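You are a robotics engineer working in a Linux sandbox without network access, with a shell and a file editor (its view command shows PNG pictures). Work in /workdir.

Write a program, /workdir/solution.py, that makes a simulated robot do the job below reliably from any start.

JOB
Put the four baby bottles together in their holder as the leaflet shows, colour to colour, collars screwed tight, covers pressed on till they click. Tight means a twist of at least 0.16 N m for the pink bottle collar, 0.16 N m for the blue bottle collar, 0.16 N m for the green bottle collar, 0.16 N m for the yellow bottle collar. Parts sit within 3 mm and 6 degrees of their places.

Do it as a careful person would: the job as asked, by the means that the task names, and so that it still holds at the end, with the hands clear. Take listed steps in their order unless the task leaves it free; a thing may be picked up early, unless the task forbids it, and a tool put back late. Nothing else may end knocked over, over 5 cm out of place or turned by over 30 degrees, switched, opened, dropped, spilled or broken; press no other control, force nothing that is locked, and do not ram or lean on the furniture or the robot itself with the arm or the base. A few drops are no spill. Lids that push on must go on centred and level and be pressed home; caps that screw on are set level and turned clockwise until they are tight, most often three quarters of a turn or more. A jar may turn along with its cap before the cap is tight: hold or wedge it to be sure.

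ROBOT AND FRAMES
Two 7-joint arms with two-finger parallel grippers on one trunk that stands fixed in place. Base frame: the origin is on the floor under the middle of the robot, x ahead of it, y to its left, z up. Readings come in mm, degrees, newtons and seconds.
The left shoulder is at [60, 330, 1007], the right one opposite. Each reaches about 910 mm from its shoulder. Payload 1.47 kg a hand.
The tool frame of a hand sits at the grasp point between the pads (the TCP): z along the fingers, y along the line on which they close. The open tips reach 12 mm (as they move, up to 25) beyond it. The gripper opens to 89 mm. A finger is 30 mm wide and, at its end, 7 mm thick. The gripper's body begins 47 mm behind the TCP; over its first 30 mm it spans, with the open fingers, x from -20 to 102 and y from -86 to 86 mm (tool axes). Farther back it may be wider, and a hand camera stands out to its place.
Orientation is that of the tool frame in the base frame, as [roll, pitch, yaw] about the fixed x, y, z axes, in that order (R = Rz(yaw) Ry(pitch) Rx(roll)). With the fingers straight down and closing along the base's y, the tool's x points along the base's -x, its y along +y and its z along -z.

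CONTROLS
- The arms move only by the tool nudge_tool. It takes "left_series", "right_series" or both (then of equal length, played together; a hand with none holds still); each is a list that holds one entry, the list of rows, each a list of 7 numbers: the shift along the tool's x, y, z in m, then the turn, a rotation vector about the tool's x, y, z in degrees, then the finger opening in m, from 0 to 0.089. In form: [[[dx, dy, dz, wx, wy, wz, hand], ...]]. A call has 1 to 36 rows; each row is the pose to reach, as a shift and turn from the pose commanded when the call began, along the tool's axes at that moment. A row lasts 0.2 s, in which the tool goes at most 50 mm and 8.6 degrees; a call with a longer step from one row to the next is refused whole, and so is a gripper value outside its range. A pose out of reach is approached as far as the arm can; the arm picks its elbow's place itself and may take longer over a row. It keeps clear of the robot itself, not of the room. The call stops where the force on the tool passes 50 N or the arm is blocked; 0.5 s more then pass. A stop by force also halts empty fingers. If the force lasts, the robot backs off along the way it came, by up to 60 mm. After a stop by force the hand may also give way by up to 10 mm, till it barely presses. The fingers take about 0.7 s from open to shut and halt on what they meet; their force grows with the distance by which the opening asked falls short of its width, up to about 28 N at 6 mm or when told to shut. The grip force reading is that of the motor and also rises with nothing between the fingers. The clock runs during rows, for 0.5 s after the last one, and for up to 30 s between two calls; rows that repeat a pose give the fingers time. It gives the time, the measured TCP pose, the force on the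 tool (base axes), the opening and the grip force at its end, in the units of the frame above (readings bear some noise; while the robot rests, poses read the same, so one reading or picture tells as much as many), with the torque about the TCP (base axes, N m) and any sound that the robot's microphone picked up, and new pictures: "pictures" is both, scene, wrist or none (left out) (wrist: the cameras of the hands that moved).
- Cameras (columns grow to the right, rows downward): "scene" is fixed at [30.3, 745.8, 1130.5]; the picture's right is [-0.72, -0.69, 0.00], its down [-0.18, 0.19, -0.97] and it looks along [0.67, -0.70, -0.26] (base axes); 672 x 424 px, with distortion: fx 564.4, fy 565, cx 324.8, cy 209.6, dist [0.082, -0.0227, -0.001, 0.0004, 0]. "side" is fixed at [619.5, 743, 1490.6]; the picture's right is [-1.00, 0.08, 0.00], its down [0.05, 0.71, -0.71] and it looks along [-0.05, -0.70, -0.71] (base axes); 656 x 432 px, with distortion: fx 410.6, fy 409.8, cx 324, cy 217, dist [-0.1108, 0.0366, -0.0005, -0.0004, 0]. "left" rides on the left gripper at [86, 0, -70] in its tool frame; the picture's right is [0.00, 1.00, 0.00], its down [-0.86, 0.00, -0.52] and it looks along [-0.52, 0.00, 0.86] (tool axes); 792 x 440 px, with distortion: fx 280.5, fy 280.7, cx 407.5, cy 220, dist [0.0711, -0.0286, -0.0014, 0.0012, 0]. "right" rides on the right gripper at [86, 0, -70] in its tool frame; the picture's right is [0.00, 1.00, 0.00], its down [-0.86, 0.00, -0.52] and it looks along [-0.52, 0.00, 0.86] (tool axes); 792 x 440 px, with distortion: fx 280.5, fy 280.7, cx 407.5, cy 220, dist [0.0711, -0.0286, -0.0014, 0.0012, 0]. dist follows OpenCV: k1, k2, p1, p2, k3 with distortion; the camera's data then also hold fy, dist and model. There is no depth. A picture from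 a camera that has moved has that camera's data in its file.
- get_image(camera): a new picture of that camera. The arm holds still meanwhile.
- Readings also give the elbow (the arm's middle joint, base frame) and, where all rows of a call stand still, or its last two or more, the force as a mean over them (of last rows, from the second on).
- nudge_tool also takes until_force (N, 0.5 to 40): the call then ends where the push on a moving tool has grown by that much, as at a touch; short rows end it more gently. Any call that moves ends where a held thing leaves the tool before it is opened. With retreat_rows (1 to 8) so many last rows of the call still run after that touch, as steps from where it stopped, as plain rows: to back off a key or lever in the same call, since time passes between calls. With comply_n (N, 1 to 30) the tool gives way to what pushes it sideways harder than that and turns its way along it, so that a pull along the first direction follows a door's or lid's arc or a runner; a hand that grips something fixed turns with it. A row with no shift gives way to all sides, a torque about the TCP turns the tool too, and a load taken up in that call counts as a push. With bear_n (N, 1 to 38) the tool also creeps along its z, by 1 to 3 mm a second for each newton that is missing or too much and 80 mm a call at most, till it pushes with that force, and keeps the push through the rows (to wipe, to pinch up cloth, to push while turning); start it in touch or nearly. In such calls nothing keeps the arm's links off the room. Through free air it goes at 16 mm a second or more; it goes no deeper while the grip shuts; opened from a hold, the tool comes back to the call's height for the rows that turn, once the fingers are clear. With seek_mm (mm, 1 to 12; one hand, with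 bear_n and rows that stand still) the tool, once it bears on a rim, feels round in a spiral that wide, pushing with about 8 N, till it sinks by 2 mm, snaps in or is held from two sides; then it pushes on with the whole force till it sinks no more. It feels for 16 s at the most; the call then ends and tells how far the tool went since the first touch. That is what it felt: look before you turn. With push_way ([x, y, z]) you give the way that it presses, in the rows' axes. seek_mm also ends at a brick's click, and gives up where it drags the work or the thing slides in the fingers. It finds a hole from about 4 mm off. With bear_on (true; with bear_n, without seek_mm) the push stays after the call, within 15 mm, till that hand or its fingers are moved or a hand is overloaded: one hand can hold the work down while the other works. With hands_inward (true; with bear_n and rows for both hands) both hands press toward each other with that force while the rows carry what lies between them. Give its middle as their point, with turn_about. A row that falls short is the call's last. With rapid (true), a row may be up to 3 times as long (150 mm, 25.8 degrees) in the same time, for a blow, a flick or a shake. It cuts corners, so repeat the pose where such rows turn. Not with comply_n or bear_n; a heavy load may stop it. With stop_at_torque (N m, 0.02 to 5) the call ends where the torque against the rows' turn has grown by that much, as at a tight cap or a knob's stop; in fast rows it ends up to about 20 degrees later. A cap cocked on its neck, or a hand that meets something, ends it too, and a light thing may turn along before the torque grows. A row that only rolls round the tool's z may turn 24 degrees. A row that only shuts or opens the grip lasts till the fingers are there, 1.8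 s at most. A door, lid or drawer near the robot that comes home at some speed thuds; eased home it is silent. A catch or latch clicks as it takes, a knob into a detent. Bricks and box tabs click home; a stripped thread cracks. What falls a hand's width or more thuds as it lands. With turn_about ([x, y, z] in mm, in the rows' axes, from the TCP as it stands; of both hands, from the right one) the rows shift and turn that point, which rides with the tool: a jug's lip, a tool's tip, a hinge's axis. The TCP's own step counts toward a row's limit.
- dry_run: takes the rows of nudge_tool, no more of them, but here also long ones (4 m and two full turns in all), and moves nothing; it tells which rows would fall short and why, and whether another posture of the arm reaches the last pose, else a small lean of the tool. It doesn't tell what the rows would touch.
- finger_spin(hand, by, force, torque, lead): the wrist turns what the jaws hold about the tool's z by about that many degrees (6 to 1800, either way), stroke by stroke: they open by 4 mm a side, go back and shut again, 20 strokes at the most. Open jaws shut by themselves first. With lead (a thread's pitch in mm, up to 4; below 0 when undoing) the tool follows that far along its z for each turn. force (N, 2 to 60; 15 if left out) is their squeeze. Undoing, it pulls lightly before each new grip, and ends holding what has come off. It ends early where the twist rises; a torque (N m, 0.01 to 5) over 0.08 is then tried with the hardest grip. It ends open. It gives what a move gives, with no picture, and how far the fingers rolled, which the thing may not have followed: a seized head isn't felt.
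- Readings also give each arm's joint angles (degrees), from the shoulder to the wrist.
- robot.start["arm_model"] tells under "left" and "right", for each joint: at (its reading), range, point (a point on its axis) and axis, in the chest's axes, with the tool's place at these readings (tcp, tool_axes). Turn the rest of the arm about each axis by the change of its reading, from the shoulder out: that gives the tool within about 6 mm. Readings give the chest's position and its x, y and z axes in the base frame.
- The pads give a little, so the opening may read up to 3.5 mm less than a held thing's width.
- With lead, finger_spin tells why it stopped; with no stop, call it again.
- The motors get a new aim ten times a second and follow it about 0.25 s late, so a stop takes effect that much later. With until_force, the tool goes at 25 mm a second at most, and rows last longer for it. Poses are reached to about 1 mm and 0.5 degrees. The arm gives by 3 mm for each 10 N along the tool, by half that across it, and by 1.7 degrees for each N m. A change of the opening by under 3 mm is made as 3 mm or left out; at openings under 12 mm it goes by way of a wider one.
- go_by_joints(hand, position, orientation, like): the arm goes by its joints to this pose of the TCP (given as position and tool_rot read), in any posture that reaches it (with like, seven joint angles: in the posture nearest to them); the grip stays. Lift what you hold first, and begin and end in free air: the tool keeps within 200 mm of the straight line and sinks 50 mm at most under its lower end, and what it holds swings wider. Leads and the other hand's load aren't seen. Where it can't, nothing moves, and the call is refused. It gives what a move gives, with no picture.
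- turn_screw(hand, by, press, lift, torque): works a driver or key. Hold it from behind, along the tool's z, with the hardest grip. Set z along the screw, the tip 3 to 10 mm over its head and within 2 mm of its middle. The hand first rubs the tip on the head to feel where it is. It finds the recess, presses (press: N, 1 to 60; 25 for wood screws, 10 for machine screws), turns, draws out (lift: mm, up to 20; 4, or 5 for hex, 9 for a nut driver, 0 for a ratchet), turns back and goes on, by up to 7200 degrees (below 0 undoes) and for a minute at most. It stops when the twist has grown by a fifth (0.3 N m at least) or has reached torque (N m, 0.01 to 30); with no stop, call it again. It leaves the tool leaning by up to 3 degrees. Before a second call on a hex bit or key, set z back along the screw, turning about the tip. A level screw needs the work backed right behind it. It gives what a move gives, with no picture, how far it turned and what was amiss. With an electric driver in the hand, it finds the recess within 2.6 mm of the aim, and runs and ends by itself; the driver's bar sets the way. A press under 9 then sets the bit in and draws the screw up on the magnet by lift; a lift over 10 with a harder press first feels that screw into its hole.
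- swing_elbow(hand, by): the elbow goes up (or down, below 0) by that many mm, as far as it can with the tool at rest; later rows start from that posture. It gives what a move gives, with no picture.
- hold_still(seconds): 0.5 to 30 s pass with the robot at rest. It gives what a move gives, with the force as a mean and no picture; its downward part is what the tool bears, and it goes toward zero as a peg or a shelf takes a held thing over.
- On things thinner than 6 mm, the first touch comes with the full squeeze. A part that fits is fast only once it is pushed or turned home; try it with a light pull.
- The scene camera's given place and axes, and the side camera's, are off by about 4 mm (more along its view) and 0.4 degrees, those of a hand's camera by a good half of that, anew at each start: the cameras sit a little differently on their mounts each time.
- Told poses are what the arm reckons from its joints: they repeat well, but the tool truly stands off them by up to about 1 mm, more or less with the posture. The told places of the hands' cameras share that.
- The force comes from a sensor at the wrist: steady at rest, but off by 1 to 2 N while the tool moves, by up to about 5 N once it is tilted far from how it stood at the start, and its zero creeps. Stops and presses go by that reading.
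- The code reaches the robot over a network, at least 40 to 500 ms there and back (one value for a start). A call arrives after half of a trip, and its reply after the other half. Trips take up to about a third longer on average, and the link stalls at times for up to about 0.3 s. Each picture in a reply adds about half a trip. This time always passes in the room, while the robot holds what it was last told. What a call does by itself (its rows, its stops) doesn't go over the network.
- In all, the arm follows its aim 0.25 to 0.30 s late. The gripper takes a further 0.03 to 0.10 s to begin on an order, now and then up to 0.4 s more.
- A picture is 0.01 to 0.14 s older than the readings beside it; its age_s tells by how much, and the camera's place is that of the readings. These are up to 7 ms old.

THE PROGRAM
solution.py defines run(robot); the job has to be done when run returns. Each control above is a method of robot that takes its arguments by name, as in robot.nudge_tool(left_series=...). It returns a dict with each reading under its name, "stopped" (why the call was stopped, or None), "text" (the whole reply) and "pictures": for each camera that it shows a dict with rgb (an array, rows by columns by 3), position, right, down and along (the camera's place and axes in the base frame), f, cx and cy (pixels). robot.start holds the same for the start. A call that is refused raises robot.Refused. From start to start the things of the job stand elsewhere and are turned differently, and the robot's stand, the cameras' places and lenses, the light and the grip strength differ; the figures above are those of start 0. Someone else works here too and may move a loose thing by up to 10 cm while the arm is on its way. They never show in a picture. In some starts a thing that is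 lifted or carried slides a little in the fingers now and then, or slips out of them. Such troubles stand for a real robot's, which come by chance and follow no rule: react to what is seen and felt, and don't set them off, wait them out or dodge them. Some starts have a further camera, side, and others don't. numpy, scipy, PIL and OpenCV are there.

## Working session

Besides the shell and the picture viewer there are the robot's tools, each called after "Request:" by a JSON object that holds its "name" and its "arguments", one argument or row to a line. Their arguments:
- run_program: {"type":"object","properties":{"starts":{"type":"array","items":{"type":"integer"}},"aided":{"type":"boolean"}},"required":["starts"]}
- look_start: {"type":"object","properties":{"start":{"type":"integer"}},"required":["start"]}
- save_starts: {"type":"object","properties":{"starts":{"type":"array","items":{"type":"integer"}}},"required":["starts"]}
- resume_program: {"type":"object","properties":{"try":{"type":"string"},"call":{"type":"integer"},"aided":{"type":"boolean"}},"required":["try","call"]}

Start 0 reads:
time_s: 0.0
left_position: [472.1, 250.4, 1013.3]
left_tool_rot: [180.0, 0.1, -179.9]
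left_ft_force: [0.0, 0.0, 0.0]
left_ft_torque: [0.0, 0.0, 0.0]
left_finger_gap: 88.8
left_grip_force: 0.0
left_joint angles: [87.3, -30.6, -63.4, 119.7, -27.9, 76.8, -145.5]
left_elbow: [101.0, 461.0, 1271.1]
right_position: [433.6, -160.3, 996.6]
right_tool_rot: [180.0, -0.1, -180.0]
right_ft_force: [0.0, 0.0, 0.0]
right_ft_torque: [0.0, 0.0, 0.0]
right_finger_gap: 88.8
right_grip_force: 0.1
right_joint angles: [83.2, -21.2, -52.0, 124.5, -17.7, 70.0, -140.6]
right_elbow: [92.0, -410.0, 1292.0]
chest position: [-0.0, -0.0, 1007.1]
chest axes: [[1.0, 0.0, 0.0], [0.0, 1.0, 0.0], [0.0, 0.0, 1.0]]
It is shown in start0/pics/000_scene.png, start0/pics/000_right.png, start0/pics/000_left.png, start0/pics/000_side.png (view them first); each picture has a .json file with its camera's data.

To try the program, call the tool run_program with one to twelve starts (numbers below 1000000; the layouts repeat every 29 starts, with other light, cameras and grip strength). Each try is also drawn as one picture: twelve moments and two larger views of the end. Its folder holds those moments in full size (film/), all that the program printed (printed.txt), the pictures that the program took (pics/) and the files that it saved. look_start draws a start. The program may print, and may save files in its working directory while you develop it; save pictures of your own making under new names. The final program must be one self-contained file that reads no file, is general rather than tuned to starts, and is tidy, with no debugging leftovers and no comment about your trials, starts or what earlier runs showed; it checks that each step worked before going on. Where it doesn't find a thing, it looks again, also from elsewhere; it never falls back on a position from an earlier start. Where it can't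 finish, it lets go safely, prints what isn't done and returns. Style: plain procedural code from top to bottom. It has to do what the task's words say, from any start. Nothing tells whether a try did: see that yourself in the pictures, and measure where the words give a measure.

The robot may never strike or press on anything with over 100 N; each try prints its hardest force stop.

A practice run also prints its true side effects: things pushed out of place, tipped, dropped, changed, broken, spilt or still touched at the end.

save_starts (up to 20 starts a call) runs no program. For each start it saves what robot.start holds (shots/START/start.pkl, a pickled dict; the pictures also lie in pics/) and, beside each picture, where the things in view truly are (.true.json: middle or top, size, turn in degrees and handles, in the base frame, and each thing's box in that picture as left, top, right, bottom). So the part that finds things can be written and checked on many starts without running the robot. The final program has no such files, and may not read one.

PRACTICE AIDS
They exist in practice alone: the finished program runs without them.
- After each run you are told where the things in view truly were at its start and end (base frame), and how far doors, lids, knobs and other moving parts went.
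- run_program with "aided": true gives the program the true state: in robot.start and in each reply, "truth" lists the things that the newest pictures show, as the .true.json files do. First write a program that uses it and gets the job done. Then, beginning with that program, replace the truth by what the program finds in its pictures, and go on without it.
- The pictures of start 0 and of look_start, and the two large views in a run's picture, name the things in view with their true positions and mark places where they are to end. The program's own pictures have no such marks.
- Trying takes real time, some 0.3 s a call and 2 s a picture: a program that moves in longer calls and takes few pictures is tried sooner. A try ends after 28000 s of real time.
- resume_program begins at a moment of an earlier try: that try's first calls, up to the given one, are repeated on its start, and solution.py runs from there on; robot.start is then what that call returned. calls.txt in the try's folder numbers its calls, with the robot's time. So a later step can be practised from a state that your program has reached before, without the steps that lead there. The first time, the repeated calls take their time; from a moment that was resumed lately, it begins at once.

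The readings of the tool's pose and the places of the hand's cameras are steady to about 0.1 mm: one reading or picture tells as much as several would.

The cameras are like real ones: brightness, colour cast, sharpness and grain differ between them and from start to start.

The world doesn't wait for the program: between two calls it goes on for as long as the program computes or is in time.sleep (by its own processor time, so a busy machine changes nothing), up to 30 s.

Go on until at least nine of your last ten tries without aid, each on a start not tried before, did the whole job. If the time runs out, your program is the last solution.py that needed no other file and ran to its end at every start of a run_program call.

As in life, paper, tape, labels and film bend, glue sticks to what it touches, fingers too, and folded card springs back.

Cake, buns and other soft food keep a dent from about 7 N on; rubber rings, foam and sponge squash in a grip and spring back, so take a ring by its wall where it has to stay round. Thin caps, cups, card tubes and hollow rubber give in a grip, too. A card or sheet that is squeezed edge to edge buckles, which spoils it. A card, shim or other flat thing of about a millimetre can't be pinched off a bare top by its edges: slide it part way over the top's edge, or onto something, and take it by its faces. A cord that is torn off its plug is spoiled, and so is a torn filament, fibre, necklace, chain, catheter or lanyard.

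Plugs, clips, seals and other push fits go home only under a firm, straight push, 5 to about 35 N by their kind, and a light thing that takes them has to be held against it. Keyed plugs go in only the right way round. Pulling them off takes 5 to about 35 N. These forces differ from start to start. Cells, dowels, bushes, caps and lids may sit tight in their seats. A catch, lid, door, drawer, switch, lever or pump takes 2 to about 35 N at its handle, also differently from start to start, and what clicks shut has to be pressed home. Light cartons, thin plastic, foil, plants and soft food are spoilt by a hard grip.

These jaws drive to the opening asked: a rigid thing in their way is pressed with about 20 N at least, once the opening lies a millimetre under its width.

```bash
cd /workdir; ls -laR . | head -50; cat start0/pics/*.json; nproc; free -g; python3 -c "import cv2, scipy, numpy; print(cv2.__version__, scipy.__version__, numpy.__version__)"; pip list 2>/dev/null
```

```text
.:
total 16
drwxr-xr-x  4 agent agent 4096 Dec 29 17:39 .
drwxr-xr-x 22 root  root  4096 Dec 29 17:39 ..
drwxr-xr-x  2 agent agent 4096 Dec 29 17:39 pics
drwxr-xr-x  3 agent agent 4096 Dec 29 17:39 start0

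./pics:
total 8
drwxr-xr-x 2 agent agent 4096 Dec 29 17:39 .
drwxr-xr-x 4 agent agent 4096 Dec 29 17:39 ..

./start0:
total 12
drwxr-xr-x 3 agent agent 4096 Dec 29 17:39 .
drwxr-xr-x 4 agent agent 4096 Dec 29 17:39 ..
drwxr-xr-x 2 agent agent 4096 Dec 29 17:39 pics

./start0/pics:
total 1832
drwxr-xr-x 2 agent agent   4096 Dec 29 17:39 .
drwxr-xr-x 3 agent agent   4096 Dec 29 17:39 ..
-rw-r--r-- 1 agent agent    274 Jan  1  1970 000_left.json
-rw-r--r-- 1 agent agent 531271 Jan  1  1970 000_left.png
-rw-r--r-- 1 agent agent    275 Jan  1  1970 000_right.json
-rw-r--r-- 1 agent agent 466948 Jan  1  1970 000_right.png
-rw-r--r-- 1 agent agent    271 Jan  1  1970 000_scene.json
-rw-r--r-- 1 agent agent 400436 Jan  1  1970 000_scene.png
-rw-r--r-- 1 agent agent    273 Jan  1  1970 000_side.json
-rw-r--r-- 1 agent agent 444599 Jan  1  1970 000_side.png
{"position": [386.8, 250.7, 1084.0], "right": [-0.0019, 1.0, -0.0016], "down": [0.8559, 0.0025, 0.5172], "along": [0.5172, -0.0003, -0.8559], "f": 280.5, "cx": 407.5, "cy": 220.0, "fy": 280.7, "dist": [0.0711, -0.0286, -0.0014, 0.0012, 0], "model": "radial", "age_s": 0.093}{"position": [348.3, -159.8, 1066.4], "right": [-0.0007, 1.0, -0.0019], "down": [0.8571, 0.0016, 0.5151], "along": [0.5151, -0.0013, -0.8571], "f": 280.5, "cx": 407.5, "cy": 220.0, "fy": 280.7, "dist": [0.0711, -0.0286, -0.0014, 0.0012, 0], "model": "radial", "age_s": 0.108}{"position": [30.3, 745.8, 1130.5], "right": [-0.7218, -0.6921, 0.0], "down": [-0.1799, 0.1876, -0.9656], "along": [0.6683, -0.697, -0.2599], "f": 564.4, "cx": 324.8, "cy": 209.6, "fy": 565.0, "dist": [0.082, -0.0227, -0.001, 0.0004, 0], "model": "radial", "age_s": 0.12}{"position": [619.5, 743.0, 1490.6], "right": [-0.997, 0.0771, 0.0], "down": [0.0546, 0.706, -0.7061], "along": [-0.0544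, -0.704, -0.7081], "f": 410.6, "cx": 324.0, "cy": 217.0, "fy": 409.8, "dist": [-0.1108, 0.0366, -0.0005, -0.0004, 0], "model": "radial", "age_s": 0.096}2
               total        used        free      shared  buff/cache   available
Mem:               3           0           3           0           0           3
Swap:              0           0           0
4.12.0 1.16.1 2.3.5
```

View /workdir/start0/pics/000_scene.png

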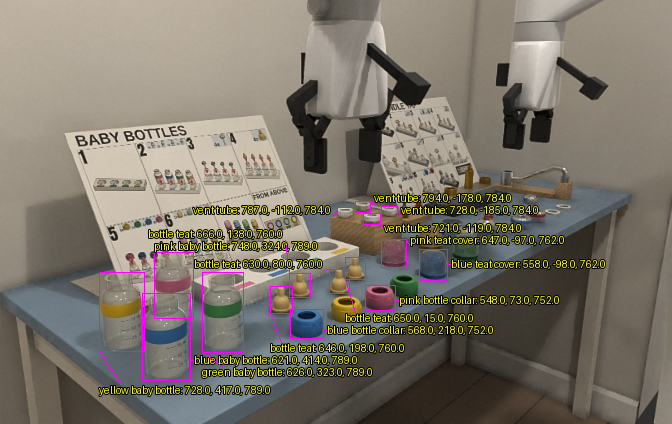

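View /workdir/start0/pics/000_right.png

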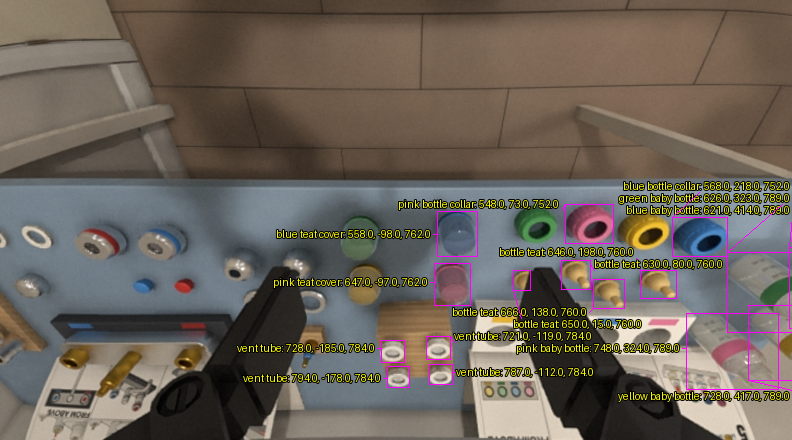

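View /workdir/start0/pics/000_left.png

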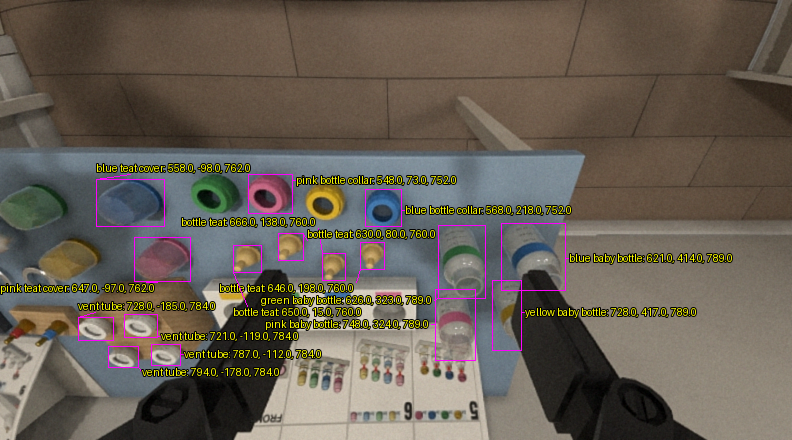

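View /workdir/start0/pics/000_side.png

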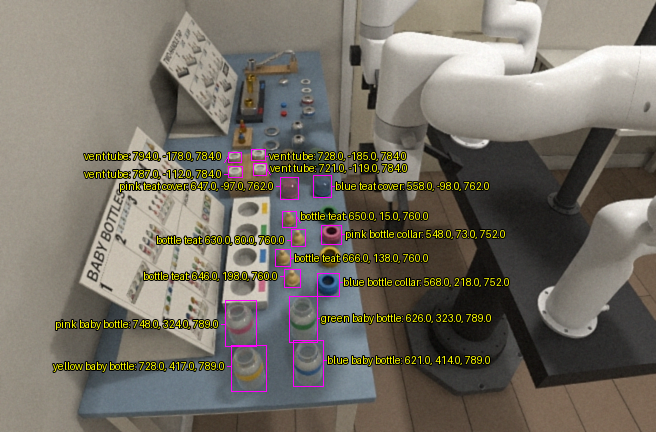

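Request:
{"name": "save_starts", "arguments": {
  "starts": [0,1,2,3,4,5,6,7,8,9,10,11,12,13,14,15,16,17,18,19]
}}

```text
shots/0: start.pkl, pics/000_scene.true.json, pics/000_right.true.json, pics/000_left.true.json, pics/000_side.true.json
shots/1: start.pkl, pics/000_scene.true.json, pics/000_right.true.json, pics/000_left.true.json, pics/000_side.true.json
shots/2: start.pkl, pics/000_scene.true.json, pics/000_right.true.json, pics/000_left.true.json, pics/000_side.true.json
shots/3: start.pkl, pics/000_scene.true.json, pics/000_right.true.json, pics/000_left.true.json, pics/000_side.true.json
shots/4: start.pkl, pics/000_scene.true.json, pics/000_right.true.json, pics/000_left.true.json, pics/000_side.true.json
shots/5: start.pkl, pics/000_scene.true.json, pics/000_right.true.json, pics/000_left.true.json, pics/000_side.true.json
shots/6: start.pkl, pics/000_scene.true.json, pics/000_right.true.json, pics/000_left.true.json, pics/000_side.true.json
shots/7: start.pkl, pics/000_scene.true.json, pics/000_right.true.json, pics/000_left.true.json, pics/000_side.true.json
shots/8: start.pkl, pics/000_scene.true.json, pics/000_right.true.json, pics/000_left.true.json, pics/000_side.true.json
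shots/9: start.pkl, pics/000_scene.true.json, pics/000_right.true.json, pics/000_left.true.json, pics/000_side.true.json
shots/10: start.pkl, pics/000_scene.true.json, pics/000_right.true.json, pics/000_left.true.json, pics/000_side.true.json
shots/11: start.pkl, pics/000_scene.true.json, pics/000_right.true.json, pics/000_left.true.json, pics/000_side.true.json
shots/12: start.pkl, pics/000_scene.true.json, pics/000_right.true.json, pics/000_left.true.json, pics/000_side.true.json
shots/13: start.pkl, pics/000_scene.true.json, pics/000_right.true.json, pics/000_left.true.json, pics/000_side.true.json
shots/14: start.pkl, pics/000_scene.true.json, pics/000_right.true.json, pics/000_left.true.json, pics/000_side.true.json
shots/15: start.pkl, pics/000_scene.true.json, pics/000_right.true.json, pics/000_left.true.json, pics/000_side.true.json
shots/16: start.pkl, pics/000_scene.true.json, pics/000_right.true.json, pics/000_left.true.json, pics/000_side.true.json
shots/17: start.pkl, pics/000_scene.true.json, pics/000_right.true.json, pics/000_left.true.json, pics/000_side.true.json
shots/18: start.pkl, pics/000_scene.true.json, pics/000_right.true.json, pics/000_left.true.json, pics/000_side.true.json
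shots/19: start.pkl, pics/000_scene.true.json, pics/000_right.true.json, pics/000_left.true.json, pics/000_side.true.json
```

Request:
{"name": "look_start", "arguments": {
  "start": 1
}}

```text
time_s: 0.0
left_position: [389.0, 251.2, 1076.2]
left_tool_rot: [-180.0, 0.0, -180.0]
left_ft_force: [0.0, 0.0, 0.0]
left_ft_torque: [0.0, 0.0, 0.0]
left_finger_gap: 88.8
left_grip_force: 0.0
left_joint angles: [34.8, -28.7, -16.1, 124.7, -7.7, 83.0, -158.5]
left_elbow: [-10.9, 396.9, 1288.1]
right_position: [439.7, -144.0, 1043.3]
right_tool_rot: [-180.0, 0.0, -179.9]
right_ft_force: [0.0, 0.0, 0.0]
right_ft_torque: [0.0, 0.0, 0.0]
right_finger_gap: 88.8
right_grip_force: 0.1
right_joint angles: [83.4, -18.2, -49.9, 115.7, -14.2, 76.7, -141.8]
right_elbow: [93.0, -393.0, 1295.7]
chest position: [0.1, 0.1, 1007.0]
chest axes: [[1.0, 0.0, 0.0], [0.0, 1.0, 0.0], [0.0, 0.0, 1.0]]
pictures: runs/002_start1/pics/000_scene.png, runs/002_start1/pics/000_right.png, runs/002_start1/pics/000_left.png, runs/002_start1/pics/000_side.png
```

```bash
cd /workdir; ls -la shots/0 shots/0/pics; cat shots/0/pics/000_side.true.json; echo; python3 -c "
import pickle
d=pickle.load(open('shots/0/start.pkl','rb'))
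for k,v in d.items():
    if k=='pictures':
        for c,p in v.items(): print(c,{a:(b.shape if hasattr(b,'shape') and a=='rgb' else b) for a,b in p.items()})
    else: print(k,repr(v))
"; python3 --version; python3 -c "import matplotlib" ; python3 -c "import torch"; python3 -c "import sklearn"; python3 -c "import numba"; which gcc g++ cc; lscpu | head -20
```

```text
shots/0:
total 3728
drwxr-xr-x  3 agent agent    4096 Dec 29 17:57 .
drwxr-xr-x 22 agent agent    4096 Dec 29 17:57 ..
drwxr-xr-x  2 agent agent    4096 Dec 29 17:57 pics
-rw-r--r--  1 agent agent 3801294 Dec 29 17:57 start.pkl

shots/0/pics:
total 1832
drwxr-xr-x 2 agent agent   4096 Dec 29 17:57 .
drwxr-xr-x 3 agent agent   4096 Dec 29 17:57 ..
-rw-r--r-- 1 agent agent    274 Jan  1  1970 000_left.json
-rw-r--r-- 1 agent agent 540382 Jan  1  1970 000_left.png
-rw-r--r-- 1 agent agent   2786 Jan  1  1970 000_left.true.json
-rw-r--r-- 1 agent agent    275 Jan  1  1970 000_right.json
-rw-r--r-- 1 agent agent 459937 Jan  1  1970 000_right.png
-rw-r--r-- 1 agent agent   2788 Jan  1  1970 000_right.true.json
-rw-r--r-- 1 agent agent    271 Jan  1  1970 000_scene.json
-rw-r--r-- 1 agent agent 387747 Jan  1  1970 000_scene.png
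-rw-r--r-- 1 agent agent   2787 Jan  1  1970 000_scene.true.json
-rw-r--r-- 1 agent agent    273 Jan  1  1970 000_side.json
-rw-r--r-- 1 agent agent 441792 Jan  1  1970 000_side.png
-rw-r--r-- 1 agent agent   2788 Jan  1  1970 000_side.true.json
{"time_s": 0.0, "things": [{"name": "pink baby bottle", "centre": [748.0, 324.0, 789.0], "size": [52.0, 52.0, 98.0], "yaw": -68.0, "tilt": 0, "foot_top_z": [740.0, 838.0], "box": [225, 300, 256, 346]}, {"name": "vent tube", "centre": [721.0, -119.0, 784.0], "size": [34.0, 34.0, 67.0], "yaw": -84.0, "tilt": 0, "foot_top_z": [751.0, 818.0], "box": [253, 163, 266, 175]}, {"name": "bottle teat", "centre": [646.0, 198.0, 760.0], "size": [34.0, 34.0, 40.0], "yaw": -98.0, "tilt": 0, "foot_top_z": [740.0, 780.0], "box": [284, 269, 300, 287]}, {"name": "blue baby bottle", "centre": [621.0, 414.0, 789.0], "size": [52.0, 52.0, 98.0], "yaw": -89.0, "tilt": 0, "foot_top_z": [740.0, 838.0], "box": [293, 340, 323, 386]}, {"name": "vent tube", "centre": [728.0, -185.0, 784.0], "size": [34.0, 34.0, 67.0], "yaw": -84.0, "tilt": 0, "foot_top_z": [751.0, 818.0], "box": [251, 149, 265, 160]}, {"name": "bottle teat", "centre": [666.0, 138.0, 760.0], "size": [34.0, 34.0, 40.0], "yaw": -83.0, "tilt": 0, "foot_top_z": [740.0, 780.0], "box": [275, 249, 290, 266]}, {"name": "green baby bottle", "centre": [626.0, 323.0, 789.0], "size": [52.0, 52.0, 98.0], "yaw": -74.0, "tilt": 0, "foot_top_z": [740.0, 838.0], "box": [289, 296, 317, 342]}, {"name": "vent tube", "centre": [787.0, -112.0, 784.0], "size": [34.0, 34.0, 67.0], "yaw": -84.0, "tilt": 0, "foot_top_z": [751.0, 818.0], "box": [228, 166, 242, 177]}, {"name": "bottle teat", "centre": [630.0, 80.0, 760.0], "size": [34.0, 34.0, 40.0], "yaw": -104.0, "tilt": 0, "foot_top_z": [740.0, 780.0], "box": [291, 229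, 305, 246]}, {"name": "yellow baby bottle", "centre": [728.0, 417.0, 789.0], "size": [52.0, 52.0, 98.0], "yaw": -89.0, "tilt": 0, "foot_top_z": [740.0, 838.0], "box": [231, 345, 266, 391]}, {"name": "vent tube", "centre": [794.0, -178.0, 784.0], "size": [34.0, 34.0, 67.0], "yaw": -84.0, "tilt": 0, "foot_top_z": [751.0, 818.0], "box": [228, 152, 241, 162]}, {"name": "bottle teat", "centre": [650.0, 15.0, 760.0], "size": [34.0, 34.0, 40.0], "yaw": -108.0, "tilt": 0, "foot_top_z": [740.0, 780.0], "box": [282, 211, 296, 227]}, {"name": "pink bottle collar", "centre": [548.0, 73.0, 752.0], "size": [48.0, 48.0, 24.0], "yaw": -96.0, "tilt": 0, "foot_top_z": [740.0, 764.0], "box": [321, 225, 341, 244]}, {"name": "pink teat cover", "centre": [647.0, -97.0, 762.0], "size": [49.0, 49.0, 45.0], "yaw": -97.0, "tilt": 0, "foot_top_z": [740.0, 785.0], "box": [280, 177, 298, 199]}, {"name": "blue bottle collar", "centre": [568.0, 218.0, 752.0], "size": [48.0, 48.0, 24.0], "yaw": -117.0, "tilt": 0, "foot_top_z": [740.0, 764.0], "box": [317, 273, 339, 296]}, {"name": "blue teat cover", "centre": [558.0, -98.0, 762.0], "size": [49.0, 49.0, 45.0], "yaw": -83.0, "tilt": 0, "foot_top_z": [740.0, 785.0], "box": [313, 175, 331, 197]}]}
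stopped None
text 'time_s: 0.0\nleft_position: [472.1, 250.4, 1013.3]\nleft_tool_rot: [180.0, 0.1, -179.9]\nleft_ft_force: [0.0, 0.0, 0.0]\nleft_ft_torque: [0.0, 0.0, 0.0]\nleft_finger_gap: 88.8\nleft_grip_force: 0.0\nleft_joint angles: [87.3, -30.6, -63.4, 119.7, -27.9, 76.8, -145.5]\nleft_elbow: [101.0, 461.0, 1271.1]\nright_position: [433.6, -160.3, 996.6]\nright_tool_rot: [180.0, -0.1, -180.0]\nright_ft_force: [0.0, 0.0, 0.0]\nright_ft_torque: [0.0, 0.0, 0.0]\nright_finger_gap: 88.8\nright_grip_force: 0.1\nright_joint angles: [83.2, -21.2, -52.0, 124.5, -17.7, 70.0, -140.6]\nright_elbow: [92.0, -410.0, 1292.0]\nchest position: [-0.0, -0.0, 1007.1]\nchest axes: [[1.0, 0.0, 0.0], [0.0, 1.0, 0.0], [0.0, 0.0, 1.0]]'
time_s 0.0
left_position [472.1, 250.4, 1013.3]
left_tool_rot [180.0, 0.1, -179.9]
left_ft_force [0.0, 0.0, 0.0]
left_ft_torque [0.0, 0.0, 0.0]
left_finger_gap 88.8
left_grip_force 0.0
left_joint angles [87.3, -30.6, -63.4, 119.7, -27.9, 76.8, -145.5]
left_elbow [101.0, 461.0, 1271.1]
right_position [433.6, -160.3, 996.6]
right_tool_rot [180.0, -0.1, -180.0]
right_ft_force [0.0, 0.0, 0.0]
right_ft_torque [0.0, 0.0, 0.0]
right_finger_gap 88.8
right_grip_force 0.1
right_joint angles [83.2, -21.2, -52.0, 124.5, -17.7, 70.0, -140.6]
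right_elbow [92.0, -410.0, 1292.0]
chest position [-0.0, -0.0, 1007.1]
chest axes [[1.0, 0.0, 0.0], [0.0, 1.0, 0.0], [0.0, 0.0, 1.0]]
scene {'position': array([  30.3,  745.8, 1130.5]), 'right': array([-0.7218, -0.6921,  0.    ]), 'down': array([-0.1799,  0.1876, -0.9656]), 'along': array([ 0.6683, -0.697 , -0.2599]), 'f': 564.4, 'cx': 324.8, 'cy': 209.6, 'fy': 565.0, 'dist': array([ 0.082 , -0.0227, -0.001 ,  0.0004,  0.    ]), 'model': 'radial', 'age_s': 0.12, 'rgb': (424, 672, 3)}
right {'position': array([ 348.3, -159.8, 1066.4]), 'right': array([-7.0e-04,  1.0e+00, -1.9e-03]), 'down': array([0.8571, 0.0016, 0.5151]), 'along': array([ 0.5151, -0.0013, -0.8571]), 'f': 280.5, 'cx': 407.5, 'cy': 220.0, 'fy': 280.7, 'dist': array([ 0.0711, -0.0286, -0.0014,  0.0012,  0.    ]), 'model': 'radial', 'age_s': 0.108, 'rgb': (440, 792, 3)}
left {'position': array([ 386.8,  250.7, 1084. ]), 'right': array([-0.0019,  1.    , -0.0016]), 'down': array([0.8559, 0.0025, 0.5172]), 'along': array([ 5.172e-01, -3.000e-04, -8.559e-01]), 'f': 280.5, 'cx': 407.5, 'cy': 220.0, 'fy': 280.7, 'dist': array([ 0.0711, -0.0286, -0.0014,  0.0012,  0.    ]), 'model': 'radial', 'age_s': 0.093, 'rgb': (440, 792, 3)}
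side {'position': array([ 619.5,  743. , 1490.6]), 'right': array([-0.997 ,  0.0771,  0.    ]), 'down': array([ 0.0546,  0.706 , -0.7061]), 'along': array([-0.0544, -0.704 , -0.7081]), 'f': 410.6, 'cx': 324.0, 'cy': 217.0, 'fy': 409.8, 'dist': array([-0.1108,  0.0366, -0.0005, -0.0004,  0.    ]), 'model': 'radial', 'age_s': 0.096, 'rgb': (432, 656, 3)}
arm_model {'left': {'at': [87.32, -30.63, -63.35, 119.66, -27.89, 76.8, -145.5], 'range': [[-175.0, 175.0], [-116.0, 118.0], [-175.0, 175.0], [-3.0, 181.0], [-175.0, 175.0], [-95.0, 178.0], [-175.0, 175.0]], 'point': [[60.0, 330.0, 0.0], [60.0, 330.0, 0.0], [53.0, 479.1, 252.1], [100.8, 461.1, 264.1], [409.3, 293.6, 253.0], [409.3, 293.6, 253.0], [472.1, 250.6, 156.1]], 'axis': [[0.0, 0.0, -1.0], [0.9989, 0.0467, 0.0], [0.0238, -0.5089, -0.8605], [0.4121, 0.7892, -0.4554], [-0.8033, 0.5506, 0.2273], [0.5654, 0.8248, 0.0002], [-0.001, 0.0005, 1.0]], 'slides': [False, False, False, False, False, False, False], 'tcp': [472.2, 250.5, 6.3], 'tool_axes': [[-1.0, -0.0012, -0.001], [-0.0012, 1.0, -0.0005], [0.001, -0.0005, -1.0]]}, 'right': {'at': [83.2, -21.23, -52.02, 124.45, -17.68, 70.0, -140.61], 'range': [[-175.0, 175.0], [-116.0, 118.0], [-175.0, 175.0], [-3.0, 181.0], [-175.0, 175.0], [-95.0, 178.0], [-175.0, 175.0]], 'point': [[60.0, -330.0, 0.0], [60.0, -330.0, 0.0], [47.4, -435.4, 273.1], [92.1, -410.4, 284.8], [375.2, -208.3, 236.5], [375.2, -208.3, 236.5], [433.8, -160.1, 139.4]], 'axis': [[0.0, 0.0, 1.0], [-0.993, 0.1184, 0.0], [-0.0429, -0.3596, 0.9321], [-0.5241, 0.8024, 0.2855], [0.7256, 0.5962, -0.3436], [-0.6348, 0.7727, 0.0002], [-0.0013, -0.0008, -1.0]], 'slides': [False, False, False, False, False, False, False], 'tcp': [433.6, -160.2, -10.4], 'tool_axes': [[-1.0, -0.0002, 0.0013], [-0.0002, 1.0, -0.0008], [-0.0013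, -0.0008, -1.0]]}}
Python 3.13.15Traceback (most recent call last):
  File "<string>", line 1, in <module>
    import matplotlib
ModuleNotFoundError: No module named 'matplotlib'
Traceback (most recent call last):
  File "<string>", line 1, in <module>
    import torch
ModuleNotFoundError: No module named 'torch'
Traceback (most recent call last):
  File "<string>", line 1, in <module>
    import sklearn
ModuleNotFoundError: No module named 'sklearn'
Traceback (most recent call last):
  File "<string>", line 1, in <module>
    import numba
ModuleNotFoundError: No module named 'numba'
which: no gcc in (/usr/local/sbin:/usr/local/bin:/usr/sbin:/usr/bin:/sbin:/bin)
which: no g++ in (/usr/local/sbin:/usr/local/bin:/usr/sbin:/usr/bin:/sbin:/bin)
which: no cc in (/usr/local/sbin:/usr/local/bin:/usr/sbin:/usr/bin:/sbin:/bin)
bash: lscpu: command not found
```

View /workdir/runs/002_start1/pics/000_scene.png

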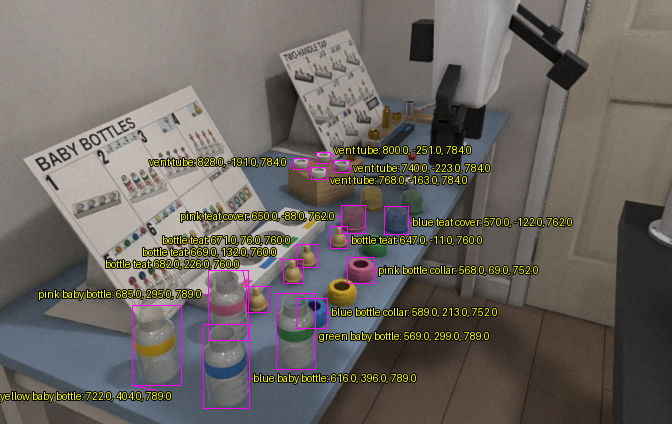

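View /workdir/runs/002_start1/pics/000_side.png

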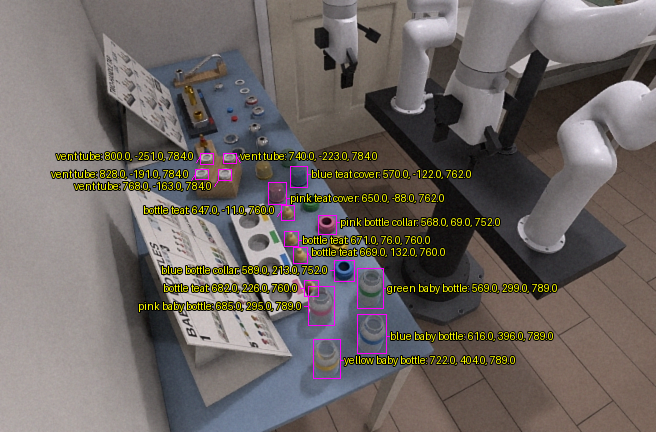

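Request:
{"name": "save_starts", "arguments": {
  "starts": [20,21,22,23,24,25,26,27,28]
}}

```text
shots/20: start.pkl, pics/000_scene.true.json, pics/000_right.true.json, pics/000_left.true.json, pics/000_side.true.json
shots/21: start.pkl, pics/000_scene.true.json, pics/000_right.true.json, pics/000_left.true.json, pics/000_side.true.json
shots/22: start.pkl, pics/000_scene.true.json, pics/000_right.true.json, pics/000_left.true.json, pics/000_side.true.json
shots/23: start.pkl, pics/000_scene.true.json, pics/000_right.true.json, pics/000_left.true.json, pics/000_side.true.json
shots/24: start.pkl, pics/000_scene.true.json, pics/000_right.true.json, pics/000_left.true.json, pics/000_side.true.json
shots/25: start.pkl, pics/000_scene.true.json, pics/000_right.true.json, pics/000_left.true.json, pics/000_side.true.json
shots/26: start.pkl, pics/000_scene.true.json, pics/000_right.true.json, pics/000_left.true.json, pics/000_side.true.json
shots/27: start.pkl, pics/000_scene.true.json, pics/000_right.true.json, pics/000_left.true.json, pics/000_side.true.json
shots/28: start.pkl, pics/000_scene.true.json, pics/000_right.true.json, pics/000_left.true.json, pics/000_side.true.json
```

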